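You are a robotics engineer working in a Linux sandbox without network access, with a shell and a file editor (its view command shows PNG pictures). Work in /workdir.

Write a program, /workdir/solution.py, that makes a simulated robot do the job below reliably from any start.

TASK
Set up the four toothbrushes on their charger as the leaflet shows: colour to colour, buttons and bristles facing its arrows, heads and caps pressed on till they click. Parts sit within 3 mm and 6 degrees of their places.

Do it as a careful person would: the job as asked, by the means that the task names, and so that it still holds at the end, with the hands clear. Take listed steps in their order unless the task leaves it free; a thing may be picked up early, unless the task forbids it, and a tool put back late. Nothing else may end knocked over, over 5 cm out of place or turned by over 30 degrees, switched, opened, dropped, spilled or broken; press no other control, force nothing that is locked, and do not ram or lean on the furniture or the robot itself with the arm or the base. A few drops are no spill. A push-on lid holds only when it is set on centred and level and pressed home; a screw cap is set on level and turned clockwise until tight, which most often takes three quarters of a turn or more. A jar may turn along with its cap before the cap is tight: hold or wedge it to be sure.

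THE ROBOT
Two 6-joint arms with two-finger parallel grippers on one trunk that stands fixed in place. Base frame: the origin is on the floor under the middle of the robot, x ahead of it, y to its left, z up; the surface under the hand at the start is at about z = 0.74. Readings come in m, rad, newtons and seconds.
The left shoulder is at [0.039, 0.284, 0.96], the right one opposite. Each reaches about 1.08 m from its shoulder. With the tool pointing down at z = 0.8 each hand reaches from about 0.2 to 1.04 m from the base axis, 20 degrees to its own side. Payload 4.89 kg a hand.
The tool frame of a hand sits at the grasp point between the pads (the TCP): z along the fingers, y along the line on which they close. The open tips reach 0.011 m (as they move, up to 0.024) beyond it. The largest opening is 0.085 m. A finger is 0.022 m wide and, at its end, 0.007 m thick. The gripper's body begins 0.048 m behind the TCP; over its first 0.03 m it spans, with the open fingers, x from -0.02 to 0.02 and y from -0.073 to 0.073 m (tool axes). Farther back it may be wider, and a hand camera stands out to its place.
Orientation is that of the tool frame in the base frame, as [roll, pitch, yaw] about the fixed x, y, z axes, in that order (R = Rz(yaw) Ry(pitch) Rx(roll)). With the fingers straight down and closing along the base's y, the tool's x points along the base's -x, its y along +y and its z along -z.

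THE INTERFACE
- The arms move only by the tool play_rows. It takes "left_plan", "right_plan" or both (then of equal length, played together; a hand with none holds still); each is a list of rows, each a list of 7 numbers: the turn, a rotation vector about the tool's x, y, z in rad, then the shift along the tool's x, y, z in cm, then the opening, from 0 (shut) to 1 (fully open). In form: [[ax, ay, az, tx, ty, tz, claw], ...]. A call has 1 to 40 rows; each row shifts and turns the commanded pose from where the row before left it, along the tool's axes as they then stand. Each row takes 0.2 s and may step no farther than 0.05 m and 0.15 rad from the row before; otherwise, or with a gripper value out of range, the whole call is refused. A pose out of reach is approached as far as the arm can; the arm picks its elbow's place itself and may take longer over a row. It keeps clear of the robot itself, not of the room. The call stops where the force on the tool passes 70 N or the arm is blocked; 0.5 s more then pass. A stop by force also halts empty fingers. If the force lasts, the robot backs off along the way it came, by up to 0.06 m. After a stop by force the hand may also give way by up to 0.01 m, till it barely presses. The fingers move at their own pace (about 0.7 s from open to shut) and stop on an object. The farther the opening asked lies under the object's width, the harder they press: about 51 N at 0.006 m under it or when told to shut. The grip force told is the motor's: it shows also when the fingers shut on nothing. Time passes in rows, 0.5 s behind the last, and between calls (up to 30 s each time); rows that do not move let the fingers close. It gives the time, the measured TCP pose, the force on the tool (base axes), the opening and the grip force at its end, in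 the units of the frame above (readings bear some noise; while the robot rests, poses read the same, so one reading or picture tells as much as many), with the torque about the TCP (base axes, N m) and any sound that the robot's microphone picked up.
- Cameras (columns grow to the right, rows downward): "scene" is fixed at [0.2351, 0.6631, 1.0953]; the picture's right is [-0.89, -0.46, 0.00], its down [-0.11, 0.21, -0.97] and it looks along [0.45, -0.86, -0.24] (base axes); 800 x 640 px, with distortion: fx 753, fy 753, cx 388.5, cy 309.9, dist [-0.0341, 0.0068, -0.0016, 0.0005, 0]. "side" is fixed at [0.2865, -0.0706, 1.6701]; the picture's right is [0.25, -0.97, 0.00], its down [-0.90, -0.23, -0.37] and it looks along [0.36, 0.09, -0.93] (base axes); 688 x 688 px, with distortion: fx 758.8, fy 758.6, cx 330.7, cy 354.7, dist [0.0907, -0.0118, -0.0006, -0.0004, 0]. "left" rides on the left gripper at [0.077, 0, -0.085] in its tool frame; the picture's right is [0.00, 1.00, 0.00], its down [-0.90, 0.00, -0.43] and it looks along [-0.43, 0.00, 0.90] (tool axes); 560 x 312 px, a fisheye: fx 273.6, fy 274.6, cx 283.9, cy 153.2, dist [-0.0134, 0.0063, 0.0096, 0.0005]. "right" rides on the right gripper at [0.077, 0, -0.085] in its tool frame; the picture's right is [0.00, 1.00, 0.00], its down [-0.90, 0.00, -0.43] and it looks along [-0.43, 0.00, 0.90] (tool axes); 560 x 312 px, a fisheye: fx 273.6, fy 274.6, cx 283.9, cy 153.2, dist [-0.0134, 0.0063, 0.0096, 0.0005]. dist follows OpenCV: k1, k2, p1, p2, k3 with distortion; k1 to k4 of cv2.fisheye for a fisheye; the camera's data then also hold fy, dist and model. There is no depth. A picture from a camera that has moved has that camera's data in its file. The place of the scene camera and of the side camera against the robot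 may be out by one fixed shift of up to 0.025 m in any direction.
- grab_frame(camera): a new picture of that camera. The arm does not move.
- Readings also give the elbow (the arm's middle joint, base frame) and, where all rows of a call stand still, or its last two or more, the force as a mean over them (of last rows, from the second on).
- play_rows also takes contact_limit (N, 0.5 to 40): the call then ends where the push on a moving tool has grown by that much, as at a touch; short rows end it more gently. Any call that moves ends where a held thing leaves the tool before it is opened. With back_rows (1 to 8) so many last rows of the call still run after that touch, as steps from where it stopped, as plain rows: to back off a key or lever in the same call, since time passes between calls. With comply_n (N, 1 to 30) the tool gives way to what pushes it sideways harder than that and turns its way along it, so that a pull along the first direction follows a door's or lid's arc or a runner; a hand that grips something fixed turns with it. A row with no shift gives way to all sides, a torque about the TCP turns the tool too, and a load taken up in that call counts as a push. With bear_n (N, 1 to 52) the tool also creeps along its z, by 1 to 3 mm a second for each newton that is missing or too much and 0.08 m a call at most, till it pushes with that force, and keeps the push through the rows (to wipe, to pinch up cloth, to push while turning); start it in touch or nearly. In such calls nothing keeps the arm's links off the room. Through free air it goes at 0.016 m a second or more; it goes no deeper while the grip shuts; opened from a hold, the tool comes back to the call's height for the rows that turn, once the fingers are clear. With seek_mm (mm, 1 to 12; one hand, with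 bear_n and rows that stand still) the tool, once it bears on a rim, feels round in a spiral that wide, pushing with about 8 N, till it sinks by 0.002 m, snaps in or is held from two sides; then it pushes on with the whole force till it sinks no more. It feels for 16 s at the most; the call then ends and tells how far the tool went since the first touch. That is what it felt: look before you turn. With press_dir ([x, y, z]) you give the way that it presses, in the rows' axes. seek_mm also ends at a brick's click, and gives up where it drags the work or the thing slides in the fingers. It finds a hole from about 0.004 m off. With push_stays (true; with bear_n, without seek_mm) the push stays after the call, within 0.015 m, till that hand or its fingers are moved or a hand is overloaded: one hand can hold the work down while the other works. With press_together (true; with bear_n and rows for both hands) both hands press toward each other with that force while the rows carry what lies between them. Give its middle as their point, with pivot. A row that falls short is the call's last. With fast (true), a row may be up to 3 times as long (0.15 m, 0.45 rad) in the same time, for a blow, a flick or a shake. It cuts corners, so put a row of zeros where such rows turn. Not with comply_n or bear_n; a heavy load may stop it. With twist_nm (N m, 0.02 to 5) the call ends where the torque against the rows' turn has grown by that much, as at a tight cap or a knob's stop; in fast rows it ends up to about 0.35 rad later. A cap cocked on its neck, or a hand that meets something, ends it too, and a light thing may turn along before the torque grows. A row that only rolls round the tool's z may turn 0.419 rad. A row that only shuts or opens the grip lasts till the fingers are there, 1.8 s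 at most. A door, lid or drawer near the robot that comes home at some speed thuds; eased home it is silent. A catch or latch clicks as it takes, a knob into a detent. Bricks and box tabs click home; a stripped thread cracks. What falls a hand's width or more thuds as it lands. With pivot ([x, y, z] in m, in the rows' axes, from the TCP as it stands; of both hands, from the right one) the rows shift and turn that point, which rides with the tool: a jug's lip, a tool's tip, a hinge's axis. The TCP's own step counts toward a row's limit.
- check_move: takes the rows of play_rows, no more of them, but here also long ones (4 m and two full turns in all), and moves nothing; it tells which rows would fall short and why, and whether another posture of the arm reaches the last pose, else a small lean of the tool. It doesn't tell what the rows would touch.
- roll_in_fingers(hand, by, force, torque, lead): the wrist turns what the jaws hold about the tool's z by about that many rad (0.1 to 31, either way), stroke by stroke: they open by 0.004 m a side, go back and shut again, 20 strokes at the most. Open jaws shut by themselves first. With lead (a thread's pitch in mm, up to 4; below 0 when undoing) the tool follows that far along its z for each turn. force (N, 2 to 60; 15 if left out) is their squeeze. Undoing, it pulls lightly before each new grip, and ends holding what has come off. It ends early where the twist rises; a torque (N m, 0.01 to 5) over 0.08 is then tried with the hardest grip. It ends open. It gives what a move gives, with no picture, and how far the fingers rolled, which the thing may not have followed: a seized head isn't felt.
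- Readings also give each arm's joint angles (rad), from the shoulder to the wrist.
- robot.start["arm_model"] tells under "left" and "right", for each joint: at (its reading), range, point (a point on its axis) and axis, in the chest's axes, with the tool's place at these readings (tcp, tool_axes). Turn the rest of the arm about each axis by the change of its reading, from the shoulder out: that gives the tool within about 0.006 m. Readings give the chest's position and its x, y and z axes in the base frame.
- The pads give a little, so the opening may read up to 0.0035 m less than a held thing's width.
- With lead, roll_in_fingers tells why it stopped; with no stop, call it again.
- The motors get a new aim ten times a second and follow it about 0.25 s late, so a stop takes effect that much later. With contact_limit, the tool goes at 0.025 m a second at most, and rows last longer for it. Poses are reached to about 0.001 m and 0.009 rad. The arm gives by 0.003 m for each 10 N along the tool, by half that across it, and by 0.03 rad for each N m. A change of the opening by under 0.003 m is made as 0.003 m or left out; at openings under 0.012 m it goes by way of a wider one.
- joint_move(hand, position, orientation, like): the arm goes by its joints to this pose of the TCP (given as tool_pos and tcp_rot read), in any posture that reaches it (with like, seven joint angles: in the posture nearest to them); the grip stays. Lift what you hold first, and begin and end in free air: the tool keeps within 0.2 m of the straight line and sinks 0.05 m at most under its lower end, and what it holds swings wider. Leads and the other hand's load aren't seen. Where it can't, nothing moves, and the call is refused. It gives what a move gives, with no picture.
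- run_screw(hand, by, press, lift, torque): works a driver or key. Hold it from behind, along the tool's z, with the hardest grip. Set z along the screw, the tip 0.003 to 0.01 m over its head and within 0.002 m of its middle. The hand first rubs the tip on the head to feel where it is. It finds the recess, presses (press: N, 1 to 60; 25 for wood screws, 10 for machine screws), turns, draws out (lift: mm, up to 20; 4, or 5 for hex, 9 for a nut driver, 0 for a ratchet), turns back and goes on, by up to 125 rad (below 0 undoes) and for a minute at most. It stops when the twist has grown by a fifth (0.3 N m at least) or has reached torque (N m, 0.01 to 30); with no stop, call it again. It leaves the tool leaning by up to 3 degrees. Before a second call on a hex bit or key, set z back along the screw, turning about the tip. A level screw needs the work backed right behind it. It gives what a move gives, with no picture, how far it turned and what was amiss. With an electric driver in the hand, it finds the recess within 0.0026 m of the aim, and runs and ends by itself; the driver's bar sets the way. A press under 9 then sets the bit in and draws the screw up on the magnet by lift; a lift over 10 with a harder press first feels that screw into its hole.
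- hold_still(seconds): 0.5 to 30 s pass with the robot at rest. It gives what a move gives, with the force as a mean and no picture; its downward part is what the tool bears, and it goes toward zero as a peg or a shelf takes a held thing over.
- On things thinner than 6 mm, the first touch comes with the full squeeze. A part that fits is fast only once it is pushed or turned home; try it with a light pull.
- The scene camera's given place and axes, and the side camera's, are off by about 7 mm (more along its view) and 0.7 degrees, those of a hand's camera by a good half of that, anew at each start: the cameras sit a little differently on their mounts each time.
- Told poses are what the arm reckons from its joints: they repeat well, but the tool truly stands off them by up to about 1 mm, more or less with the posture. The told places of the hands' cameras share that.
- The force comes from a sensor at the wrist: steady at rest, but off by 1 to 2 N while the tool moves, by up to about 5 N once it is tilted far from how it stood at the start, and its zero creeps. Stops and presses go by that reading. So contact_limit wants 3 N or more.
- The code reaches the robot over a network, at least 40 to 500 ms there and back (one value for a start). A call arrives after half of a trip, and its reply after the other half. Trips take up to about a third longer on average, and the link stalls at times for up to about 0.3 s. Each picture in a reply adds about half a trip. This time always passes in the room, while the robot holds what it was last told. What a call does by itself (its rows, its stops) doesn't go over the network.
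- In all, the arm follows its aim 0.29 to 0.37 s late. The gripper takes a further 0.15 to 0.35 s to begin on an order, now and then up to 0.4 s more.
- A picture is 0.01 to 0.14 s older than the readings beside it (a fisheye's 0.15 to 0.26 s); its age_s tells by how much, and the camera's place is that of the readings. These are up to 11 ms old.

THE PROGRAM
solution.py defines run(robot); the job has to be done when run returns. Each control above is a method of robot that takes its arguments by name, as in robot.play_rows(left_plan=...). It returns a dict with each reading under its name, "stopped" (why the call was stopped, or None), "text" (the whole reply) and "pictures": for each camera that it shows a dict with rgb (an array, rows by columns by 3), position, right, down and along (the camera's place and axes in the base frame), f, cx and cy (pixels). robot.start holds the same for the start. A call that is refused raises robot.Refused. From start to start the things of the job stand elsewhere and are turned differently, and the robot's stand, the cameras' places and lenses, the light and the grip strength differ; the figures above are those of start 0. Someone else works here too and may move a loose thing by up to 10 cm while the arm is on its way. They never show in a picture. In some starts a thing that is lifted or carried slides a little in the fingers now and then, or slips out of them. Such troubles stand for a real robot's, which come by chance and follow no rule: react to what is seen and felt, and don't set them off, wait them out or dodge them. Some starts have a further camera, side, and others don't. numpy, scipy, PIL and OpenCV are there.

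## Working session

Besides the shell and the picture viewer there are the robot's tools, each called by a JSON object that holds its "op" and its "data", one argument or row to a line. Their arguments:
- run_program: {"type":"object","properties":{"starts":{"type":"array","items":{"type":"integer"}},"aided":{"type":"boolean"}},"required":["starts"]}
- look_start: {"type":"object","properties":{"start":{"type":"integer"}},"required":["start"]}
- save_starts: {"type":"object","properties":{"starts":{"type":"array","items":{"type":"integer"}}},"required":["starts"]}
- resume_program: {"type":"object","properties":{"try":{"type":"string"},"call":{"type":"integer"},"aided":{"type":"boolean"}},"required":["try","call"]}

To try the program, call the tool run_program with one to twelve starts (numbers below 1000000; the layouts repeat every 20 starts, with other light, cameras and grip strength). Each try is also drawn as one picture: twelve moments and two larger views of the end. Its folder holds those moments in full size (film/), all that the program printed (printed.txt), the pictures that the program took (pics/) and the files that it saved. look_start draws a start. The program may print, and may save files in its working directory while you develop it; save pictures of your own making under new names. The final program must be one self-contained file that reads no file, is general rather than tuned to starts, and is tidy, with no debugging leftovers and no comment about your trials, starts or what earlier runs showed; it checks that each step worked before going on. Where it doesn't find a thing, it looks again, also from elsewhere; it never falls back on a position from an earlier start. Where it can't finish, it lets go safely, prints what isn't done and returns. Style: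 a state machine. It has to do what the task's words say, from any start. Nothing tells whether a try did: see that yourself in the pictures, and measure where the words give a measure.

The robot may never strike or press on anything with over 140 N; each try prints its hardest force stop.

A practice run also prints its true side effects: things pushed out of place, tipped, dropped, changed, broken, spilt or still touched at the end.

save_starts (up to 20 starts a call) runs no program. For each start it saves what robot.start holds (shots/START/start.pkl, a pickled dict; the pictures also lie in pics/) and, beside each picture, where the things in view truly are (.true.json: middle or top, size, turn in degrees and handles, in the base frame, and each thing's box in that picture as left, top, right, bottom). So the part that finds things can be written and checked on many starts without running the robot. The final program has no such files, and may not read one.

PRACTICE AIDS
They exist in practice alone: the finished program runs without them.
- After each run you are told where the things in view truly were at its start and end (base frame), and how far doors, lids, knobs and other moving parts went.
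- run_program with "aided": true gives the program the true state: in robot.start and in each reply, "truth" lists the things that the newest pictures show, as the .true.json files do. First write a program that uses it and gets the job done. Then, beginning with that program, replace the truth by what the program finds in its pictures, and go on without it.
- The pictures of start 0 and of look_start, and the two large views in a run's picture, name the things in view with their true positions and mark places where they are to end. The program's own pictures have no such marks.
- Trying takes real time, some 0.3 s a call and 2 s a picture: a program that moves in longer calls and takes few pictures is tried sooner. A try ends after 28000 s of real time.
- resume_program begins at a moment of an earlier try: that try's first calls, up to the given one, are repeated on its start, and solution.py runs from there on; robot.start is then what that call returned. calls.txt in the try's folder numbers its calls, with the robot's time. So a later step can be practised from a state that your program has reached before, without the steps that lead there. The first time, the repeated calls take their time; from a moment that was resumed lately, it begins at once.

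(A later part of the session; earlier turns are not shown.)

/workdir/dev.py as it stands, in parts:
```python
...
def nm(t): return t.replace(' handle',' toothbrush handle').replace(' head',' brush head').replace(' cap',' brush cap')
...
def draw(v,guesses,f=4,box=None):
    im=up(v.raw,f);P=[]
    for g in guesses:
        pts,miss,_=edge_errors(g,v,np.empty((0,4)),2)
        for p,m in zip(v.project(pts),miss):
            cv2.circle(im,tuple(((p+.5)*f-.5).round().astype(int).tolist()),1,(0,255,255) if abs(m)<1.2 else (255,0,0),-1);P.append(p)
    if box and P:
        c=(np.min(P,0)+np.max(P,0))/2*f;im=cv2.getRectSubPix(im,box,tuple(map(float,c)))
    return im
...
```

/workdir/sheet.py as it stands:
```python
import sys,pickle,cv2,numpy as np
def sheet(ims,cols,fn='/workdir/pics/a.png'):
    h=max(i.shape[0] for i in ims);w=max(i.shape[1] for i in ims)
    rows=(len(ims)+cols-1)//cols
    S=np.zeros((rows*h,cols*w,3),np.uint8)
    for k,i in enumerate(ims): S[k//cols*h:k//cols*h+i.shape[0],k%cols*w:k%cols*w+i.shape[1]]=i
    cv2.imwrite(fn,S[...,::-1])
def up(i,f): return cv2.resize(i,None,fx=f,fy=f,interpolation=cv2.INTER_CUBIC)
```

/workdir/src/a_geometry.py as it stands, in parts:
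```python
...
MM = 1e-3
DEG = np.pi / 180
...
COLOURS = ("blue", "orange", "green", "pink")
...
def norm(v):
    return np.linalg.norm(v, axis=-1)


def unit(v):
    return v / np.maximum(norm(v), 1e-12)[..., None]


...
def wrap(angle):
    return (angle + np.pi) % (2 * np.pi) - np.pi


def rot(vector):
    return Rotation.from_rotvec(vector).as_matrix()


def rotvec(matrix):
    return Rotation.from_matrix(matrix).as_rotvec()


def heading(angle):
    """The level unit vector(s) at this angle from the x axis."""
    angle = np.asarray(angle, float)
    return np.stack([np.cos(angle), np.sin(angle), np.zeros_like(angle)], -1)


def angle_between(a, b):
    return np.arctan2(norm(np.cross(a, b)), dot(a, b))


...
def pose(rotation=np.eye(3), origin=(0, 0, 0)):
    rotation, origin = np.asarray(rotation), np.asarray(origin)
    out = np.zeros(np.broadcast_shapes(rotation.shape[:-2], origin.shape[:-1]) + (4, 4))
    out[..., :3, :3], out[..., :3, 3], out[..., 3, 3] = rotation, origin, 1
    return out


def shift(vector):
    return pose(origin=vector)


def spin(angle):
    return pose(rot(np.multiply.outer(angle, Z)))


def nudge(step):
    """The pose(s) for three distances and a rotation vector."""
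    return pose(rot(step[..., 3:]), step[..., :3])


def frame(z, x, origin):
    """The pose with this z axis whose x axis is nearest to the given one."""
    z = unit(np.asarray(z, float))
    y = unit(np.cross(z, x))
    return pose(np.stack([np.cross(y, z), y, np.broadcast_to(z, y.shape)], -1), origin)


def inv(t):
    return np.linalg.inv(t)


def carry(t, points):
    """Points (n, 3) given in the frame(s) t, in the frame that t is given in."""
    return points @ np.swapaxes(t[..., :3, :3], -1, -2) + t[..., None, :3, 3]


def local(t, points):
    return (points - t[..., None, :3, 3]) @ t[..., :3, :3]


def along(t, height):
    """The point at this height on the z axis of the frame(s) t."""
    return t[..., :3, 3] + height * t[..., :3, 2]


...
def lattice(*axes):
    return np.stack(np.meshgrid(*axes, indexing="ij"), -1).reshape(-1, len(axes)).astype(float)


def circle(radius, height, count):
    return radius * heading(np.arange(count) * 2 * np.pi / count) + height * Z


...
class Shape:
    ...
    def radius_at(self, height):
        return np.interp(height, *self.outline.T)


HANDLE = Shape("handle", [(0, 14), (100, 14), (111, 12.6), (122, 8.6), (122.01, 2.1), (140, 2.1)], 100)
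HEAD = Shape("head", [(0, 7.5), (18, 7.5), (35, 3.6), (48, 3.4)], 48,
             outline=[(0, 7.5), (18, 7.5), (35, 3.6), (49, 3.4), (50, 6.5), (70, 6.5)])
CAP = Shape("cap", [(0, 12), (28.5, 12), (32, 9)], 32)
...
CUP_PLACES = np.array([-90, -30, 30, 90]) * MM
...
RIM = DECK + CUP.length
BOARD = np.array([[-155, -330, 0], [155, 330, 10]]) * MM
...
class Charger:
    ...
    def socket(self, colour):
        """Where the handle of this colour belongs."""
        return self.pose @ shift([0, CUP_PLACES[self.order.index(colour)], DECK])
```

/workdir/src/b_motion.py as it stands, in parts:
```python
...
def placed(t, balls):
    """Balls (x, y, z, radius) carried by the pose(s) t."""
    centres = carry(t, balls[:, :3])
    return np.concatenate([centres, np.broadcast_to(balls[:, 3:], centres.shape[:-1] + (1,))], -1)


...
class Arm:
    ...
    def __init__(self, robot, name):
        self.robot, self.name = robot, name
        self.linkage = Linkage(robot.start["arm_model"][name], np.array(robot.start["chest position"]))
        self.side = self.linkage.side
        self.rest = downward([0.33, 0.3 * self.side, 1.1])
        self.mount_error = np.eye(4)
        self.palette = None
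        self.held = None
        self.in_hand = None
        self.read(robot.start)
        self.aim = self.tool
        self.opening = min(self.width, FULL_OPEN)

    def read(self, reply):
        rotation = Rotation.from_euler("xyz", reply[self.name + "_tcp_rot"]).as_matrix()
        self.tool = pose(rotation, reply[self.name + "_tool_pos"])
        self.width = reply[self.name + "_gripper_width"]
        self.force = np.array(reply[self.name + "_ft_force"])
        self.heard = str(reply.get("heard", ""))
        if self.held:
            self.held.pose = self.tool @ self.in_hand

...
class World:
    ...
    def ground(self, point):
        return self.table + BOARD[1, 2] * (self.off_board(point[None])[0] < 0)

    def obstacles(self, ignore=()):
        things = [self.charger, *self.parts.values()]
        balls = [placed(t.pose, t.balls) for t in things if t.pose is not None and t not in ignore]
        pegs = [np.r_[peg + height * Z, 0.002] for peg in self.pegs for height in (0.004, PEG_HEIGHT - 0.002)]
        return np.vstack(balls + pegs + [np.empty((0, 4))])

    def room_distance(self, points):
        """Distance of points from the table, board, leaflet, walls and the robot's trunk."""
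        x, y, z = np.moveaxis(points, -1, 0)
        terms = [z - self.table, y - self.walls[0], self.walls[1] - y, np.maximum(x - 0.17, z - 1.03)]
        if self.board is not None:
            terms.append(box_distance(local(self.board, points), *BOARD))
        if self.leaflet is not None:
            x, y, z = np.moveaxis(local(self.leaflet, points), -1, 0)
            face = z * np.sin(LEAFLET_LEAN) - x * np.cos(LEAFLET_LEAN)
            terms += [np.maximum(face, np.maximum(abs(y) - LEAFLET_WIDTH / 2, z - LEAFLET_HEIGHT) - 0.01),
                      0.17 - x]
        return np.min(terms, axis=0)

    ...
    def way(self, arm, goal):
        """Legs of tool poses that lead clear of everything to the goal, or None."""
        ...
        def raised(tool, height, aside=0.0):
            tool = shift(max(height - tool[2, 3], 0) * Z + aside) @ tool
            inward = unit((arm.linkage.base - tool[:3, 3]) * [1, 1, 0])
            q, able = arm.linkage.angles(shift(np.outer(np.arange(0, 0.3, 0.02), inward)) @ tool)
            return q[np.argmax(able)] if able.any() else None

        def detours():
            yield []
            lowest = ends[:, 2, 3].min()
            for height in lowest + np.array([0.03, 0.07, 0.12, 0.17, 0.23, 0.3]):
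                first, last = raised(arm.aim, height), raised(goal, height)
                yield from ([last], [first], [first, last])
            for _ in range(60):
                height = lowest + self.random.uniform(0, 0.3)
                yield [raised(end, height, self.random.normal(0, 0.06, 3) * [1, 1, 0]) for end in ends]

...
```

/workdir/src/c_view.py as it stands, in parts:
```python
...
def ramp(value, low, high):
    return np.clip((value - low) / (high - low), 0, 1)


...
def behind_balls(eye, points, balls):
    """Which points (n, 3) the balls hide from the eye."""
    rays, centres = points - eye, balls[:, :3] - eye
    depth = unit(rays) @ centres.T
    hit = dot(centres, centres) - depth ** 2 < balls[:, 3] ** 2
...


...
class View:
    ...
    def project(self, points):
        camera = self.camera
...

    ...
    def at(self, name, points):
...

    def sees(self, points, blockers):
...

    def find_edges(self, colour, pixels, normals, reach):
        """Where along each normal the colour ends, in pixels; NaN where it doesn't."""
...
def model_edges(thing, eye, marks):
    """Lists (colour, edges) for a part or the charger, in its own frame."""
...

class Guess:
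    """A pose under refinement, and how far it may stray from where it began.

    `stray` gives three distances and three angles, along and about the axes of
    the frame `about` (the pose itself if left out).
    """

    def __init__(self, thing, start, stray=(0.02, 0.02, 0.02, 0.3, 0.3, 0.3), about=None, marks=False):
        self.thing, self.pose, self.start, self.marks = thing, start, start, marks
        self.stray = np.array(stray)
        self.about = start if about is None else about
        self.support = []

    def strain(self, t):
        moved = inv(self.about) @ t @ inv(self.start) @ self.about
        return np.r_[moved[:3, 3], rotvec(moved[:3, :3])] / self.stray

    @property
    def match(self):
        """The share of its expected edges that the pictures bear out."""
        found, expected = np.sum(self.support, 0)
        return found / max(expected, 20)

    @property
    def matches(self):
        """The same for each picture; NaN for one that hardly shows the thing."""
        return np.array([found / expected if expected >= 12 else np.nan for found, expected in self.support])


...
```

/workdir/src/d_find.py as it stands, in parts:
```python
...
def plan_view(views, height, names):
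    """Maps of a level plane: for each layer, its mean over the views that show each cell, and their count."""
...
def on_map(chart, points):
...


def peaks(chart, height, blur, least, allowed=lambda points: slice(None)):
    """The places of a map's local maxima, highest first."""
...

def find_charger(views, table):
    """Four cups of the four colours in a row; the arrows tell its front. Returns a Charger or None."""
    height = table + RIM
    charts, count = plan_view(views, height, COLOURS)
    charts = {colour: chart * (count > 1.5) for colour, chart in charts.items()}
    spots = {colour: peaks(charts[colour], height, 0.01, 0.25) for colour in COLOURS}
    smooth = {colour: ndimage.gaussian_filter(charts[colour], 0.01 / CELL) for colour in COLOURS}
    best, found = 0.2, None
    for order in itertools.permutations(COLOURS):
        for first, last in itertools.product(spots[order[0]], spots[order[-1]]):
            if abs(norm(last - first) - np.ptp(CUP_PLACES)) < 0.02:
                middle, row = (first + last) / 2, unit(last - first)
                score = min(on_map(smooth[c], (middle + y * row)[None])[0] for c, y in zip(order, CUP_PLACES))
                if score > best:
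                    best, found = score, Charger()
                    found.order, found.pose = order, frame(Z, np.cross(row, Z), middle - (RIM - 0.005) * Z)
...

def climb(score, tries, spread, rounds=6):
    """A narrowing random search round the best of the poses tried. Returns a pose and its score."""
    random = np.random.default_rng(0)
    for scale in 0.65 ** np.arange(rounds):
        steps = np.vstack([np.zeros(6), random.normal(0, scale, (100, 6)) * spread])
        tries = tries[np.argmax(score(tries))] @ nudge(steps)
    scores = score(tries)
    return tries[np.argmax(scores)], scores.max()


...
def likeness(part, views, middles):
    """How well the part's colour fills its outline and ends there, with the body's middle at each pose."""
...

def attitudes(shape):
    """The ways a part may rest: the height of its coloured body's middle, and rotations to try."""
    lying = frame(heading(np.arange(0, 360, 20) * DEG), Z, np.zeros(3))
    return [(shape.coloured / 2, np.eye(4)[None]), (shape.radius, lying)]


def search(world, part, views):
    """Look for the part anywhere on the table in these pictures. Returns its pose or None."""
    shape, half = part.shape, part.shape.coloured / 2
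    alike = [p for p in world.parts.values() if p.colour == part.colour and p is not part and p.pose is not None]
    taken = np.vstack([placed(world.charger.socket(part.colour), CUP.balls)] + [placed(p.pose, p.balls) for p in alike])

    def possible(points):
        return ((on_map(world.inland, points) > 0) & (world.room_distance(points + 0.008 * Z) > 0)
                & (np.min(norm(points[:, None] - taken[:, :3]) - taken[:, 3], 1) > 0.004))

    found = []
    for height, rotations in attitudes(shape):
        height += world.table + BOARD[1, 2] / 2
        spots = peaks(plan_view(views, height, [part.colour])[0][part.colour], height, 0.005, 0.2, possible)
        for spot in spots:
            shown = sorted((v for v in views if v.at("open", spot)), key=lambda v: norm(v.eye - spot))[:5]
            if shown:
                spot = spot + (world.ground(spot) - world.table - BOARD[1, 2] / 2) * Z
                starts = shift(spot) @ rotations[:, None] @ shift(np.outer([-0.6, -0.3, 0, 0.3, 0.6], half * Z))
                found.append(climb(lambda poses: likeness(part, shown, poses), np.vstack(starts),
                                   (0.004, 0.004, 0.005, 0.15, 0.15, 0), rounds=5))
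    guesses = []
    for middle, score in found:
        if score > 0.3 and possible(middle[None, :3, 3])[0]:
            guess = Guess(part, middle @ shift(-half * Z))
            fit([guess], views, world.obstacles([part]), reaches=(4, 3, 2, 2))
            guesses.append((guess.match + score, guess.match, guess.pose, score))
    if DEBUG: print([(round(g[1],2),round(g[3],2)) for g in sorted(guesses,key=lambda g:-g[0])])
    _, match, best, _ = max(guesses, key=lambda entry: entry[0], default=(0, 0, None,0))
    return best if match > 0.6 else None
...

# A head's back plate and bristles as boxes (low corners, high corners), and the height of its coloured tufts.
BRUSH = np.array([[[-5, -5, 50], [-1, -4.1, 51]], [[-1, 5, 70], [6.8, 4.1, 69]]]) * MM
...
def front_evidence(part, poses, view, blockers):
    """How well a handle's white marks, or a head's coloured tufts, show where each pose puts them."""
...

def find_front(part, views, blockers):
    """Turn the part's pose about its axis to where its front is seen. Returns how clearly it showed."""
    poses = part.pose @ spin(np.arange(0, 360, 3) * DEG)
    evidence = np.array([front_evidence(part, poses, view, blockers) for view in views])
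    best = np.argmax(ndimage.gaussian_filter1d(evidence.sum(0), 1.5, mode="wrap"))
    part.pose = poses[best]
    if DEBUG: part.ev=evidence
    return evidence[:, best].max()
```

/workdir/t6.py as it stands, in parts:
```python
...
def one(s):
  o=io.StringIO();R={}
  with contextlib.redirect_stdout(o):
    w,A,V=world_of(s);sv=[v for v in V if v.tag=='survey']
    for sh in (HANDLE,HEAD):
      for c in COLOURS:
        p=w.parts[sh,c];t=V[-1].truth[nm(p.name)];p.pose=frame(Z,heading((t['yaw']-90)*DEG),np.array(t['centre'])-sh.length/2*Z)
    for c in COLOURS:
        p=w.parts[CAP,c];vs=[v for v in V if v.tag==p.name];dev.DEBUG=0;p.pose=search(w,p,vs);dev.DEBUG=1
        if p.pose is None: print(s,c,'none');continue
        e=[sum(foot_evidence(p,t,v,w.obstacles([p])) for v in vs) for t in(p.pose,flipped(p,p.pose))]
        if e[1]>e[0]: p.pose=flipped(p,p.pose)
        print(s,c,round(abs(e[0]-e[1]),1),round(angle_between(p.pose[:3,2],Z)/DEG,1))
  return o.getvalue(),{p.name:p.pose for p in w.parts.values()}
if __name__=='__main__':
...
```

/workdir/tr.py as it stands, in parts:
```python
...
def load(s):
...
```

```bash
cd /workdir && python - <<'E'
s=open('src/d_find.py').read()
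a=s.index("    guesses = []\n    for middle, score in found:");b=s.index("# A head's back plate")
s=s[:a]+'''    found = sorted((entry for entry in found if entry[1] > 0.3 and possible(entry[0][None, :3, 3])[0]),
                   key=lambda entry: -entry[1])
    guesses = [settle(world, part, either, views) for middle, _ in found[:2]
               for either in both_ways(part, middle @ shift(-half * Z))]
    if DEBUG: print([round(f[1],2) for f in found],[round(g.match,2) for g in guesses])
    best = max(guesses, key=lambda guess: guess.match, default=None)
    return best.pose if best and best.match > 0.6 else None
DEBUG=1


def both_ways(part, t):
    """The pose, and the reverse one too if the part's outline is nearly the same either way."""
    return [t] + [t @ pose(rot(np.pi * X), part.shape.coloured * Z)] * (part.shape is not HEAD)


def settle(world, part, start, views):
    """Fit a loose part, as standing or lying flat if the pictures allow that. Returns the guess."""
    shape, blockers = part.shape, world.obstacles([part])
    free = Guess(part, start, (0.01, 0.01, 0.01, 0.15, 0.15, 0.01), start @ shift(shape.coloured / 2 * Z))
    fit([free], views, blockers)
    axis, middle = free.pose[:3, 2], along(free.pose, shape.coloured / 2)
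    if abs(axis[2]) > 0.7:
        axis, height = np.sign(axis[2]) * Z, shape.coloured / 2
    else:
        dip = 0.05 * (shape is HEAD)
        axis, height = unit(axis * [1, 1, 0]) - dip * Z, shape.radius - dip * shape.coloured / 4
    middle = frame(axis, free.pose[:3, 0], np.r_[middle[:2], world.ground(middle) + height])
    resting = Guess(part, middle @ shift(-shape.coloured / 2 * Z), (0.01, 0.01, 3e-4, 0.002, 0.002, 0.1),
                    shift(middle[:3, 3]))
    fit([resting], views, blockers, reaches=(4, 3, 2, 2))
    return resting if resting.match > free.match - 0.04 else free


def foot_evidence(part, t, view, blockers):
    """Signs that the part is not the other way round: a cap's dark mouth, a handle's white shoulder."""
    eye = local(t, view.eye[None])[0]
    side = unit(np.cross(eye, Z))
    if part.shape is CAP:
        end, sign = (0, 1) if eye[2] < CAP.length / 2 else (CAP.length, -1)
        spokes = rot(np.outer([-0.6, -0.3, 0, 0.3, 0.6], Z)) @ side
        points = carry(t, end * Z + np.multiply.outer(np.arange(-11, 12) * MM, spokes))
        depth = np.ptp(view.at("rgb", points), axis=-1) + 3
        contrast = np.mean(depth[6:17].mean(0) / np.minimum(depth[:3].max(0), depth[-3:].max(0)))
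        facing = abs(unit(eye - end * Z)[2]) * (view.sees(np.vstack(points), blockers).mean() > 0.9)
        if DEBUG and facing > 0.2: print('(%d %.2f %.2f)'%(sign,facing,contrast),end='')
        return sign * np.clip(6 * (0.88 - contrast), -1, 1) * ramp(facing, 0.2, 0.45)
    heights = np.linspace(0.105, 0.118, 8)[:, None]
    side = side * np.array([-1, 1])[:, None, None]
    inner, outer = (carry(t, heights * Z + (HANDLE.radius_at(heights) + off) * side) for off in (-0.0012, 0.0012))
    step = np.log((view.at("rgb", inner) + 10) / (view.at("rgb", outer) + 10))[..., 2]
    return 5 * np.sum(abs(np.mean(step * view.sees(np.vstack(outer), blockers).reshape(2, -1), 1)))


def find_foot(world, part, views):
    """Put the part's pose the right way round. Returns how clearly the pictures told."""
    blockers = world.obstacles([part])
    guesses = [settle(world, part, either, views) for either in both_ways(part, part.pose)]
    evidence = [5 * guess.match + sum(foot_evidence(part, guess.pose, view, blockers) for view in views)
                for guess in guesses]
    part.pose = guesses[np.argmax(evidence)].pose
    if DEBUG: print([round(g.match,2) for g in guesses],np.round(evidence,1),end=' ')
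    return np.ptp(evidence)


'''+s[b:]
open('src/d_find.py','w').write(s)
s=open('t6.py').read()
a=s.index("        e=[sum(");b=s.index("  return o.getvalue()")
s=s[:a]+"""        e=find_foot(w,p,vs)
        print(s,c,round(e,1),round(angle_between(p.pose[:3,2],Z)/DEG,1))
        for v in vs:
            im=draw(v,[Guess(p,p.pose)],2,(160,160));q=v.project(along(p.pose,np.array([[0],[.016]])));cv2.arrowedLine(im,(80,80),tuple((80+(q[0]-q[1])*2).astype(int).tolist()),(255,255,0));cv2.putText(im,'%d'%s,(2,20),0,.6,(255,255,0),1);ims.append(im)
"""+s[b:]
s=s.replace("R={}","ims=[]").replace("for p in w.parts.values()}","for p in w.parts.values()},ims").replace("if p.pose is None: print(s,c,'none');continue","if p.pose is None: print(s,c,'none');search(w,p,vs);continue")+"    sheet(sum([r[2] for r in R],[]),12)\n"
open('t6.py','w').write(s)
E
OMP_NUM_THREADS=1 python t6.py
```

```text
[1.0, 0.97] [5.  4.8] 0 blue 0.2 180.0
(-1 0.62 1.64)(1 0.64 1.42)[0.82, 0.66] [5.1 2.3] 0 orange 2.8 68.8
(1 0.53 0.97)(1 0.22 1.31)(-1 0.52 1.24)(-1 0.21 3.10)[0.98, 0.77] [4.3 4.9] 0 green 0.6 90.0
[0.64, 0.63] [3.2 3.1] 0 pink 0.1 96.1
(-1 0.56 1.63)(1 0.57 1.05)[1.0, 0.95] [6.  3.7] 1 blue 2.3 90.0
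(1 0.55 0.75)(-1 0.47 1.18)[0.99, 0.91] [5.7 5.5] 1 orange 0.2 90.0
(-1 0.57 1.49)(1 0.58 1.10)[1.0, 0.87] [6.  3.4] 1 green 2.6 90.0
(-1 0.38 1.72)(1 0.26 0.73)(1 0.47 1.06)[0.99, 0.9] [5.9 3.5] 1 pink 2.4 92.8
(1 0.34 0.89)(1 0.57 1.49)(-1 0.33 1.83)(-1 0.56 1.82)[1.0, 0.95] [4.  6.2] 2 blue 2.3 90.0
(-1 0.31 1.78)(-1 0.26 2.06)(1 0.37 1.05)(1 0.31 1.14)[1.0, 0.98] [5.7 3.8] 2 orange 1.9 90.0
(-1 0.56 1.55)(1 0.21 1.16)(1 0.57 1.08)[1.0, 0.89] [6.  3.4] 2 green 2.6 90.0
(1 0.57 1.10)(-1 0.53 1.49)[1.0, 0.87] [4.  5.4] 2 pink 1.4 91.9
4 blue none
[0.52, 0.51, 0.5, 0.5, 0.5, 0.5, 0.49, 0.49, 0.48, 0.47, 0.46, 0.46, 0.35, 0.33] [0.0, 0.0, 0.0, 0.0]
(-1 0.28 1.93)(-1 0.52 1.65)(1 0.29 1.24)(1 0.53 1.17)[0.96, 0.94] [6.1 3.3] 4 orange 2.8 90.0
[0.87, 0.86] [4.4 4.3] 4 green 0.1 90.0
(1 0.55 0.87)(-1 0.55 1.11)[0.98, 0.95] [5.  5.7] 4 pink 0.8 90.0
(-1 0.57 1.62)(1 0.49 1.20)[1.0, 0.87] [6.  3.3] 6 blue 2.7 90.0
(-1 0.42 1.70)(1 0.44 1.12)[0.97, 0.89] [5.7 3.5] 6 orange 2.3 90.0
(1 0.30 0.85)(-1 0.38 1.24)(-1 0.29 1.20)(1 0.39 1.09)[0.95, 0.91] [5.5 4.1] 6 green 1.4 90.0
(-1 0.21 2.07)(-1 0.46 1.75)(1 0.22 1.10)(1 0.47 1.09)[1.0, 0.83] [6. 3.] 6 pink 3.0 90.0
(-1 0.34 1.99)(1 0.31 0.79)(1 0.35 1.19)(-1 0.29 2.45)[0.98, 0.87] [5.7 4.1] 8 blue 1.6 90.0
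(1 0.33 0.90)(1 0.47 0.78)(-1 0.32 2.92)(-1 0.46 1.18)[1.0, 0.97] [5.6 6.3] 8 orange 0.8 90.0
(-1 0.31 1.45)(1 0.31 1.09)[1.0, 0.8] [5.4 3.5] 8 green 1.9 90.0
(-1 0.30 2.11)(-1 0.47 1.49)(1 0.32 1.23)(1 0.49 1.00)[1.0, 0.85] [6.4 3. ] 8 pink 3.4 90.0
(-1 0.36 1.74)(-1 0.45 1.54)(1 0.38 1.15)(1 0.46 1.06)[1.0, 0.89] [6.6 2.8] 12 blue 3.9 90.0
(-1 0.47 1.49)(1 0.48 1.06)[0.81, 0.67] [5.1 2.4] 12 orange 2.7 90.0
(-1 0.32 1.76)(1 0.26 1.09)[1.0, 0.87] [5.5 4.1] 12 green 1.4 90.0
[1.0, 1.0] [5. 5.] 12 pink 0.0 1.6
[0.92, 0.9] [4.6 4.5] 13 blue 0.1 90.0
(1 0.30 0.91)(-1 0.34 1.61)(-1 0.23 1.91)(1 0.42 1.10)[0.72, 0.66] [4.1 2.5] 13 orange 1.6 90.0
(1 0.37 0.94)(1 0.29 1.03)(-1 0.36 1.87)(-1 0.27 2.02)[1.0, 0.98] [4.5 5.8] 13 green 1.4 90.0
(-1 0.60 1.52)(1 0.60 1.12)[1.0, 0.78] [6.  2.9] 13 pink 3.1 90.0
(1 0.54 0.99)(-1 0.54 1.33)[0.99, 0.88] [4.3 5.4] 14 blue 1.1 90.0
(1 0.33 0.98)(1 0.38 1.61)(-1 0.32 2.03)(-1 0.36 3.42)[0.96, 0.95] [3.8 5.9] 14 orange 2.1 90.0
(1 0.58 1.01)(-1 0.62 1.06)[1.0, 0.86] [4.2 5.3] 14 green 1.1 86.8
(-1 0.20 1.49)(1 0.21 1.19)[0.95, 0.78] [4.8 3.9] 14 pink 0.9 90.0
(-1 0.49 1.86)(1 0.49 1.11)[1.0, 0.75] [6.  2.8] 15 blue 3.2 90.0
(1 0.55 0.90)(-1 0.50 1.02)[0.96, 0.85] [4.7 5.1] 15 orange 0.4 92.4
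15 green none
[0.5, 0.5, 0.5, 0.5, 0.5, 0.5, 0.49, 0.49, 0.48, 0.48, 0.48, 0.47, 0.44, 0.33, 0.32, 0.32, 0.31, 0.31, 0.31] [0.6, 0.45, 0.5, 0.5]
(-1 0.69 0.85)(-1 0.69 0.73)(1 0.73 0.63)(1 0.73 0.53)[1.0, 0.99] [3.9 7. ] 15 pink 3.0 180.0
(-1 0.31 1.59)(1 0.31 1.04)(1 0.32 1.14)(-1 0.30 1.73)[0.99, 0.87] [5.  4.3] 16 blue 0.8 90.0
(1 0.30 1.14)(1 0.28 1.49)(-1 0.29 2.46)(-1 0.27 3.37)[0.98, 0.96] [4.2 5.4] 16 orange 1.3 90.0
(-1 0.48 1.04)(1 0.30 0.94)[0.92, 0.85] [5.6 4.1] 16 green 1.4 80.5
(-1 0.47 1.53)(1 0.54 1.00)[1.0, 0.81] [6.  3.4] 16 pink 2.6 90.0
(1 0.56 0.93)(-1 0.59 1.31)[0.96, 0.9] [4.5 5.5] 18 blue 1.0 87.8
(1 0.23 1.07)(1 0.51 1.30)(-1 0.22 3.37)(-1 0.50 1.77)[0.94, 0.9] [3.6 5.6] 18 orange 2.0 90.0
18 green none
[0.5, 0.5, 0.42] [0.49, 0.5, 0.45, 0.35]
(1 0.32 0.86)(-1 0.31 1.60)[1.0, 0.93] [5.1 5.1] 18 pink 0.0 90.0
```

View /workdir/pics/a.png

```text
read_image /workdir/pics/a.png failed: ret.returncode=1, ret.stderr=b'convert: the picture is 13440x4992 pixels; each side may be at most 4096\n'
```

```bash
cd /workdir && python - <<'E'
s=open('dev.py').read()
s=s.replace("    if box and P:\n","    if box:\n        P=P or [v.centre]\n")
open('dev.py','w').write(s)
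s=open('t6.py').read()
a=s.index("        for v in vs:\n            im=draw");b=s.index("  return o.getvalue()")
s=s[:a]+"""        print('   moved',np.subtract(*[v.truth[nm(p.name)]['centre'] for v in vs]).round(3))
        for v in vs:
          for t in (p.pose,settle(w,p,both_ways(p,p.pose)[1],vs).pose):
            eye=local(t,v.eye[None])[0];f=-unit(eye)[2]
            if f>0.25:
              F=t@spin(np.arctan2(eye[1],eye[0]));im=np.clip(v.at('rgb',carry(F,lattice(*[np.arange(-16,16,.2)*MM]*2,[0]))).reshape(160,160,3)*1.2,0,255).astype(np.uint8)
              cv2.circle(im,(80,80),60,(255,255,0));cv2.putText(im,'%d %s %.2f'%(s,'M' if t is p.pose else '-',f),(2,14),0,.5,(255,255,0),1);ims.append(im)
"""+s[b:]+"    pickle.dump(sum([r[2] for r in R],[]),open('ends.pkl','wb'))\n"
open('t6.py','w').write(s)
E
OMP_NUM_THREADS=1 python t6.py | grep moved | sort | uniq -c
```

```text
      1    moved [ 0.026 -0.062  0.   ]
     44    moved [0. 0. 0.]
```

View /workdir/pics/a.png

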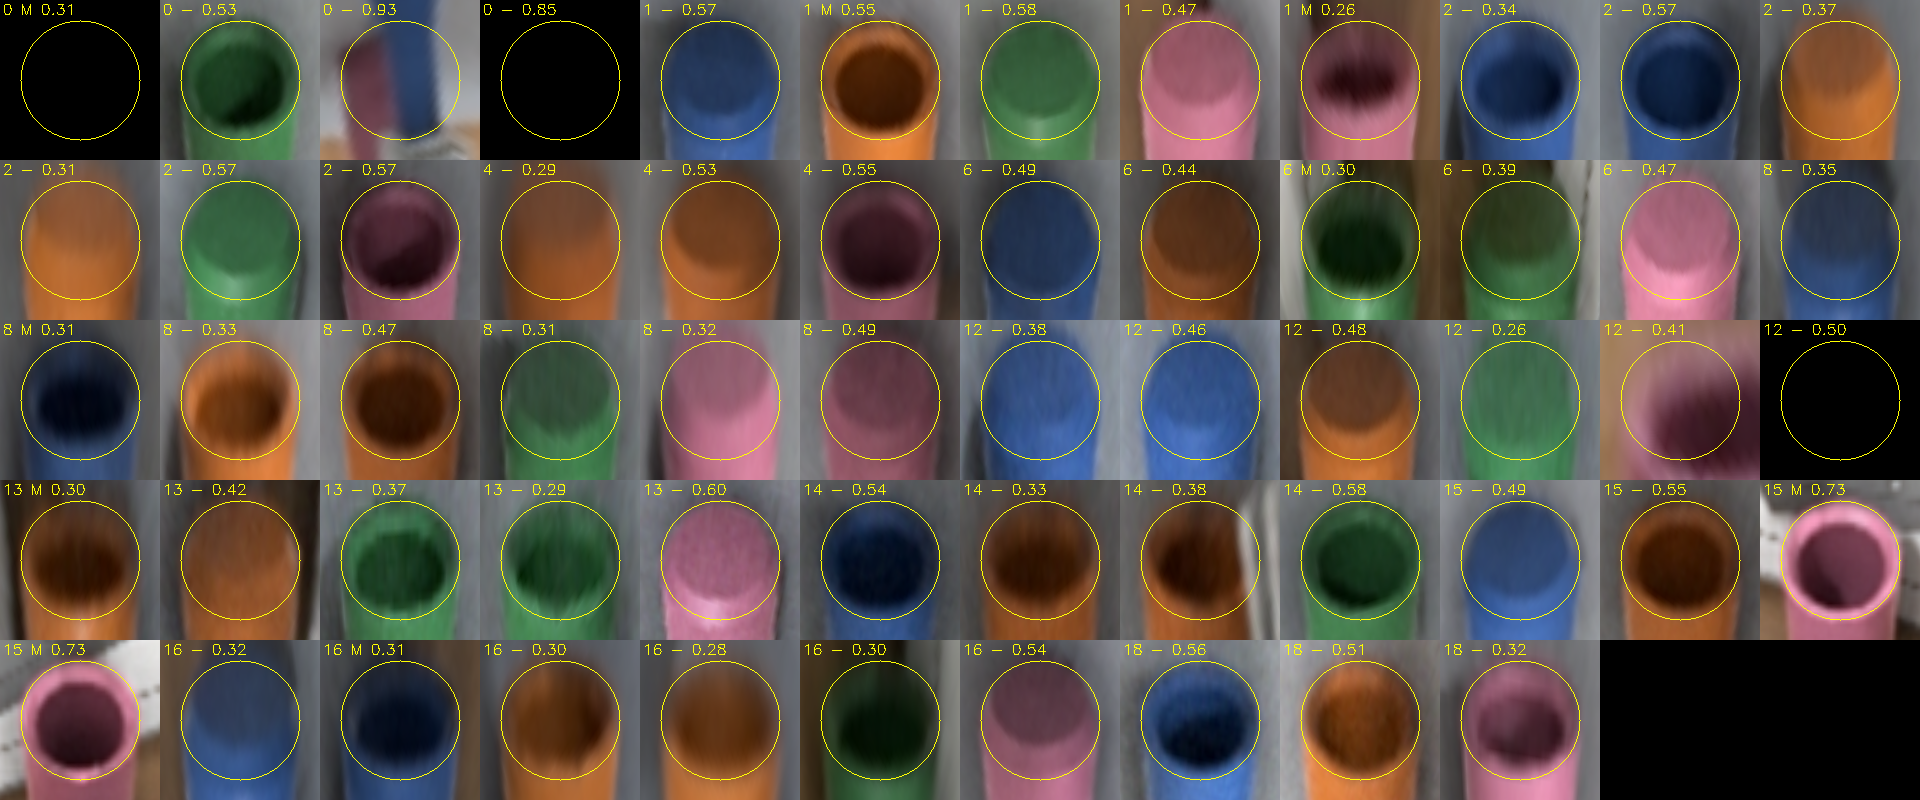

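```bash
cd /workdir && python - <<'E'
import pickle,numpy as np
from scipy import ndimage
I=pickle.load(open('ends.pkl','rb'))
lab='xMxx-M--MMM-'+'--M--M--M---'+'MMM-------xx'+'M-MM-MMMM-MM'+'M-MMMM-MMM'
def S(a,r,ang): 
    r,ang=np.meshgrid(r,np.radians(ang));return ndimage.map_coordinates(a,[80+5*r*np.cos(ang),80+5*r*np.sin(ang)],order=1)
for name,f in (('value',lambda i:i.max(-1)),('luma',lambda i:i@[.3,.59,.11])):
  for rr in (9.5,10.2):
    for q in (25,50):
        R={'M':[],'-':[],'x':[]}
        for im,l in zip(I,lab):
            a=f(im.astype(float));R[l].append(np.percentile(S(a,[2,4,6],range(0,360,30)),q)/np.median(S(a,[rr],range(100,261,10))))
        print(name,rr,q,np.sort(R['M'])[-6:].round(2),np.sort(R['-'])[:6].round(2),np.median(R['M']).round(2),np.median(R['-']).round(2))
E
```

```text
value 9.5 25 [0.62 0.65 0.7  0.77 0.86 0.98] [1.   1.01 1.01 1.02 1.04 1.04] 0.53 1.05
value 9.5 50 [0.72 0.75 0.83 0.84 0.96 1.02] [1.03 1.03 1.05 1.05 1.06 1.07] 0.61 1.09
value 10.2 25 [0.63 0.64 0.71 0.74 0.83 1.  ] [0.99 1.01 1.03 1.04 1.04 1.05] 0.55 1.07
value 10.2 50 [0.69 0.76 0.81 0.86 0.93 1.05] [1.02 1.03 1.05 1.07 1.08 1.08] 0.62 1.11
luma 9.5 25 [0.54 0.55 0.65 0.69 0.72 0.82] [0.98 1.   1.   1.01 1.01 1.01] 0.45 1.03
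luma 9.5 50 [0.65 0.69 0.76 0.79 0.84 0.88] [0.99 1.02 1.02 1.03 1.04 1.04] 0.5 1.06
luma 10.2 25 [0.56 0.56 0.63 0.64 0.68 0.81] [0.95 0.96 0.97 0.99 1.   1.01] 0.44 1.03
luma 10.2 50 [0.65 0.68 0.69 0.79 0.81 0.87] [0.99 0.99 1.   1.01 1.02 1.03] 0.49 1.06<stdin>:12: RuntimeWarning: invalid value encountered in scalar divide
```

```bash
cd /workdir && python - <<'E'
s=open('src/c_view.py').read()
a=s.index("class Guess:")
s=s[:a]+'''class Estimate:
    """A pose under refinement, and how far it may stray from where it began.

    `stray` gives three distances and three angles, along and about the axes of
    the frame `about` (the pose itself if left out).
    """

    def __init__(self, start, stray, about=None):
        self.pose, self.start, self.stray = start, start, np.array(stray)
        self.about = start if about is None else about

    def strain(self, t):
        moved = inv(self.about) @ t @ inv(self.start) @ self.about
        return np.concatenate([moved[..., :3, 3], rotvec(moved[..., :3, :3])], -1) / self.stray


class Guess(Estimate):
    """The estimate for a part or the charger; with `marks`, its button or arrows count too."""

    def __init__(self, world, thing, start, stray=(0.02, 0.02, 0.02, 0.3, 0.3, 0.3), about=None, marks=False):
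        super().__init__(start, stray, about)
        self.thing, self.marks = thing, marks
        self.blockers, self.lookalikes = world.obstacles([thing]), world.lookalikes(thing)
        self.support = []

    @property
    def match(self):
        """The share of its expected edges that the pictures bear out."""
        found, expected = np.sum(self.support, 0)
        return found / max(expected, 20)

    @property
    def matches(self):
        """The same for each picture; NaN for one that hardly shows the thing."""
        return np.array([found / expected if expected >= 12 else np.nan for found, expected in self.support])

    def edge_errors(self, view, reach):
        """For each model edge in sight: its point, its miss in pixels, and the pixels per metre it moves."""
        found = []
        for colour, edges in model_edges(self.thing, local(self.pose, view.eye[None])[0], self.marks):
            points, tangents, outward = edges @ self.pose[:3, :3].T
            points = points + self.pose[:3, 3]
            seen = view.sees(points, self.blockers)
            seen &= ~behind_balls(view.eye, points + unit(points - view.eye), self.lookalikes)
            points, tangents, outward = points[seen], tangents[seen], outward[seen]
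            pixels = view.project(points)
            rate = (view.project(points[:, None] + 1e-5 * np.eye(3)) - pixels[:, None]) / 1e-5
            normals = unit(np.einsum("nk,nkj->nj", tangents, rate))[:, ::-1] * [1, -1]
            normals *= np.sign(np.einsum("nk,nkj,nj->n", outward, rate, normals))[:, None]
            miss = view.find_edges(colour, pixels, normals, reach) if seen.any() else np.empty(0)
            found.append(np.c_[points, miss, np.einsum("nkj,nj->nk", rate, normals)])
        found = np.vstack(found)
        return found[:, :3], found[:, 3], found[:, 4:]


WIDE_REACHES = (14, 14, 10, 8, 6, 4, 3, 2, 2, 2)


def fit(guesses, views, reaches=(6, 4, 3, 2, 2), loose=(), camera_stray=(0.001, 0.003)):
    """Refine the guesses by their edges. For each group of views in `loose`, the camera may shift."""
    cameras = [Estimate(np.eye(4), np.repeat(camera_stray, 3)) for _ in loose]
    unknowns = [*guesses, *cameras]
    columns = {unknown: slice(6 * i, 6 * i + 6) for i, unknown in enumerate(unknowns)}
    for reach in reaches:
        normal, right = np.zeros((6 * len(unknowns),) * 2), np.zeros(6 * len(unknowns))
        for unknown, span in columns.items():
            strain = unknown.strain(unknown.pose)
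            rows = (unknown.strain(unknown.pose @ nudge(1e-6 * np.eye(6))) - strain).T / 1e-6
            normal[span, span], right[span] = rows.T @ rows, -rows.T @ strain
        for guess in guesses:
            guess.support = []
            for view in views:
                points, miss, rate = guess.edge_errors(view, reach)
                guess.support.append((np.sum(abs(miss) < 1.2), len(miss)))
                good = np.isfinite(miss)
                points, miss, rate = points[good], miss[good], rate[good]
                rows = np.zeros((len(miss), len(right)))
                movers = [(guess, guess.pose, 1)]
                movers += [(camera, view.camera, -1) for camera, group in zip(cameras, loose) if view in group]
                for unknown, t, sign in movers:
                    turned = sign * rate @ t[:3, :3]
                    rows[:, columns[unknown]] = np.c_[turned, np.cross(local(t, points), turned)]
                weight = 1 / (1 + (miss / (0.35 * reach)) ** 2)
                normal += rows.T @ (weight[:, None] * rows)
                right += rows.T @ (weight * miss)
        for unknown, step in zip(unknowns, np.linalg.solve(normal, right).reshape(-1, 6)):
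            unknown.pose = unknown.pose @ nudge(step)
        for camera, group in zip(cameras, loose):
            for view in group:
                view.offset = camera.pose


def calibrate(world, arm, views):
    """Learn from pictures of the charger how the arm's camera sits on its mount. True if they all agree."""
    guess = Guess(world, world.charger, world.charger.pose, marks=True)
    fit([guess], views, WIDE_REACHES, loose=[views], camera_stray=(0.004, 0.01))
    agreed = guess.match > 0.75 and not np.any(guess.matches < 0.35)
    if agreed:
        world.charger.pose, arm.mount_error = guess.pose, arm.mount_error @ views[0].offset
    for view in views:
        view.offset = np.eye(4)
    return agreed
'''
open('src/c_view.py','w').write(s)

s=open('src/b_motion.py').read()
s=s.replace('''    def room_distance(self, points):''','''    def lookalikes(self, thing):
        """Balls round whatever else has the colour of this part."""
        if thing is self.charger:
            return np.empty((0, 4))
        balls = [placed(part.pose, part.balls[(part.balls[:, 2] < part.shape.coloured) & (part.balls[:, 3] > 0)])
                 for part in self.parts.values()
                 if part.colour == thing.colour and part is not thing and part.pose is not None]
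        cup = np.vstack([circle(radius, height, 10) for radius in (0.005, 0.015) for height in (0.005, 0.018)])
        balls.append(placed(self.charger.socket(thing.colour), np.c_[cup, np.full(len(cup), 0.006)]))
        return np.vstack(balls) + [0, 0, 0, 0.0015]

    def room_distance(self, points):''')
s=s.replace('''        self.heard = str(reply.get("heard", ""))
''','''        self.heard += str(reply.get("heard") or "")
''').replace('''        self.in_hand = None
        self.read(robot.start)''','''        self.in_hand = None
        self.heard = ""
        self.read(robot.start)''')
s=s.replace('''                yield from ([last], [first], [first, last])''','''                unturned = raised(pose(arm.aim[:3, :3], goal[:3, 3]), height)
                yield from ([last], [first], [first, last], [first, unturned, last])''')
open('src/b_motion.py','w').write(s)

s=open('src/d_find.py').read()
s=s.replace('''def find_charger(views, table):
    """Four cups of the four colours in a row; the arrows tell its front. Returns a Charger or None."""
    height = table + RIM
''','''def find_charger(world, views):
    """Look for four cups of the four colours in a row; the arrows tell the front. True if found."""
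    height = world.table + RIM
''')
a=s.index("    best, found = 0.2, None");b=s.index("def climb")
s=s[:a]+'''    rows = []
    for order in itertools.permutations(COLOURS):
        for first, last in itertools.product(spots[order[0]], spots[order[-1]]):
            if abs(norm(last - first) - np.ptp(CUP_PLACES)) < 0.02:
                middle, row = (first + last) / 2, unit(last - first)
                score = min(on_map(smooth[c], (middle + y * row)[None])[0] for c, y in zip(order, CUP_PLACES))
                rows.append((score, order, frame(Z, np.cross(row, Z), middle - (RIM - 0.005) * Z)))
    rows = sorted((row for row in rows if row[0] > 0.2), key=lambda row: row[0])[-2:]

    def agreement(row):
        _, world.charger.order, start = row
        guesses = [Guess(world, world.charger, start, marks=True) for _ in views]
        for guess, view in zip(guesses, views):
            fit([guess], [view], reaches=(10, 6, 3, 2))
        return sum(guess.support[0][0] for guess in guesses)

    if rows:
        _, world.charger.order, world.charger.pose = max(rows, key=agreement)
    return bool(rows)


'''+s[b:]
a=s.index("def attitudes(shape):");b=s.index("# A head's back plate")
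s=s[:a]+'''def both_ways(part, t):
    """The pose and its reverse, as far as the part could rest so and its outline would hardly tell."""
    ways = [t, t @ pose(rot(np.pi * X), part.shape.coloured * Z)]
    return [way for way in ways[:1 if part.shape is HEAD else 2] if way[2, 2] > -0.7 or part.shape is not HANDLE]


def settle(world, part, start, views):
    """Fit a loose part, as standing or lying flat if the pictures allow that. Returns the guess."""
    shape, half = part.shape, part.shape.coloured / 2
    free = Guess(world, part, start, (0.01, 0.01, 0.01, 0.15, 0.15, 0.01), start @ shift(half * Z))
    fit([free], views)
    axis, middle = free.pose[:3, 2], along(free.pose, half)
    if abs(axis[2]) > 0.7:
        axis, height = np.sign(axis[2]) * Z, half
    else:
        dip = 3 * DEG * (shape is HEAD)
        axis, height = unit(axis * [1, 1, 0]) - dip * Z, shape.radius - dip * half / 2
    middle = np.r_[middle[:2], world.ground(middle) + height]
    resting = Guess(world, part, frame(axis, free.pose[:3, 0], middle) @ shift(-half * Z),
                    (0.01, 0.01, 3e-4, 0.002, 0.002, 0.1), shift(middle))
    fit([resting], views, reaches=(4, 3, 2, 2))
    return resting if resting.match > free.match - 0.06 else free


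def search(world, part, views):
    """Look for the part anywhere on the table in these pictures. Returns its pose or None."""
    shape, half = part.shape, part.shape.coloured / 2
    taken = world.lookalikes(part)

    def possible(points):
        return ((on_map(world.inland, points) > 0) & (world.room_distance(points + 0.008 * Z) > 0)
                & (np.min(norm(points[:, None] - taken[:, :3]) - taken[:, 3], 1) > 0.002))

    found = []
    lying = frame(heading(np.arange(0, 360, 20) * DEG), Z, np.zeros(3))
    for rise, turns in ((half, np.eye(4)[None]), (shape.radius, lying)):
        height = world.table + BOARD[1, 2] / 2 + rise
        charts, count = plan_view(views, height, [part.colour])
        for spot in peaks(charts[part.colour] * (count > 1.5), height, 0.005, 0.2, possible):
            spot[2] = world.ground(spot) + rise
            nearest = sorted(views, key=lambda view: norm(view.eye - spot) - view.at("open", spot))[:5]
            starts = shift(spot) @ turns[:, None] @ shift(np.outer(np.linspace(-0.6, 0.6, 5), half * Z))
            middle, score = climb(lambda poses: likeness(part, nearest, poses), np.vstack(starts),
                                  (0.004, 0.004, 0.005, 0.15, 0.15, 0))
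            if score > 0.3 and possible(middle[None, :3, 3])[0]:
                found.append((score, middle @ shift(-half * Z)))
    guesses = [settle(world, part, way, views)
               for _, start in sorted(found, key=lambda entry: entry[0])[-3:] for way in both_ways(part, start)]
    guesses = [guess for guess in guesses if guess.match > 0.5 and np.sum(guess.matches > 0.7) > 1]
    return max(guesses, key=lambda guess: np.sum(guess.support, 0) @ [2, -1]).pose if guesses else None


def foot_evidence(guess, view):
    """Signs that a part is not the other way round: a cap's dark mouth, a handle's white shoulder."""
    eye = local(guess.pose, view.eye[None])[0]
    toward = guess.pose @ spin(np.arctan2(eye[1], eye[0]))
    if guess.thing.shape is CAP:
        hole = carry(toward, np.vstack([circle(radius, 0, 12) for radius in (0.002, 0.004, 0.006)]))
        far_rim = carry(toward, 0.0096 * heading(np.arange(100, 261, 10) * DEG))
        inside, rim = (view.at("rgb", points) @ [0.3, 0.59, 0.11] + 1 for points in (hole, far_rim))
        facing = -unit(eye)[2] * view.sees(np.vstack([hole, far_rim]), guess.blockers).all()
        return np.clip(8 * (0.86 - np.percentile(inside, 25) / np.median(rim)), -1, 1) * ramp(facing, 0.2, 0.45)
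    heights, sides = lattice(np.linspace(0.105, 0.118, 8), [-1, 1]).T[..., None]
    inner, outer = (carry(toward, heights * Z + sides * (HANDLE.radius_at(heights) + off) * Y)
                    for off in (-0.0012, 0.0012))
    step = np.log((view.at("rgb", inner) + 10) / (view.at("rgb", outer) + 10))[:, 2]
    return 3 * np.sum(abs((step * view.sees(outer, guess.blockers)).reshape(-1, 2).mean(0)))


def find_foot(world, part, views):
    """Put the part's pose the right way round. True if the pictures told clearly."""
    ways = both_ways(part, part.pose)
    if len(ways) == 1:
        return True
    guesses = [settle(world, part, way, views) for way in ways]
    evidence = [3 * guess.match + sum(foot_evidence(guess, view) for view in views) for guess in guesses]
    part.pose = guesses[np.argmax(evidence)].pose
    return np.ptp(evidence) > 0.9


'''+s[b:]
a=s.index("def find_front")
s=s[:a]+'''def find_front(world, part, views):
    """Turn the part's pose about its axis to where its front is seen. True if the pictures told clearly."""
    turns = np.arange(0, 360, 3) * DEG
    poses, blockers = part.pose @ spin(turns), world.obstacles([part])
    evidence = sum(front_evidence(part, poses, view, blockers) for view in views)
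    best = np.argmax(ndimage.gaussian_filter1d(evidence, 1.5, mode="wrap"))
    clear = evidence[best] - evidence[abs(wrap(turns - turns[best])) > 40 * DEG].max() > 0.25
    if clear:
        part.pose = poses[best]
    return clear
'''
open('src/d_find.py','w').write(s)
E
grep -n "heard\|snap" runs/005_start0/printed.txt runs/004_start0/printed.txt | head -20; cat runs/005_start0/calls.txt | tail -5 | cut -c1-400
```

```text
runs/005_start0/printed.txt:1:snap 0 left  real 0.9
runs/005_start0/printed.txt:7:snap 1 left  real 0.7
runs/005_start0/printed.txt:13:snap 2 left  real 0.7
runs/005_start0/printed.txt:19:snap 3 left  real 1.0
runs/005_start0/printed.txt:23:snap 4 left  real 0.6
runs/005_start0/printed.txt:25:snap 5 left  real 0.6
runs/005_start0/printed.txt:31:snap 6 left  real 1.2
runs/005_start0/printed.txt:36:snap 7 left  real 1.1
runs/005_start0/printed.txt:41:snap 8 left  real 0.8
runs/005_start0/printed.txt:45:snap 9 left  real 0.6
runs/005_start0/printed.txt:47:snap 10 left  real 0.6
runs/005_start0/printed.txt:52:snap 11 left  real 1.3
runs/005_start0/printed.txt:57:snap 12 left  real 1.1
runs/005_start0/printed.txt:62:snap 13 left  real 1.3
runs/005_start0/printed.txt:66:snap 14 left  real 0.6
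runs/005_start0/printed.txt:68:snap 15 left  real 0.6
runs/005_start0/printed.txt:74:snap 16 left  real 1.1
runs/005_start0/printed.txt:80:snap 17 left  real 1.1
runs/005_start0/printed.txt:86:snap 18 left  real 0.8
runs/005_start0/printed.txt:90:snap 19 left  real 1.0
175 336.7 s play_rows
176 337.9 s play_rows
177 339.1 s play_rows
178 340.6 s play_rows
179 340.8 s grab_frame
```

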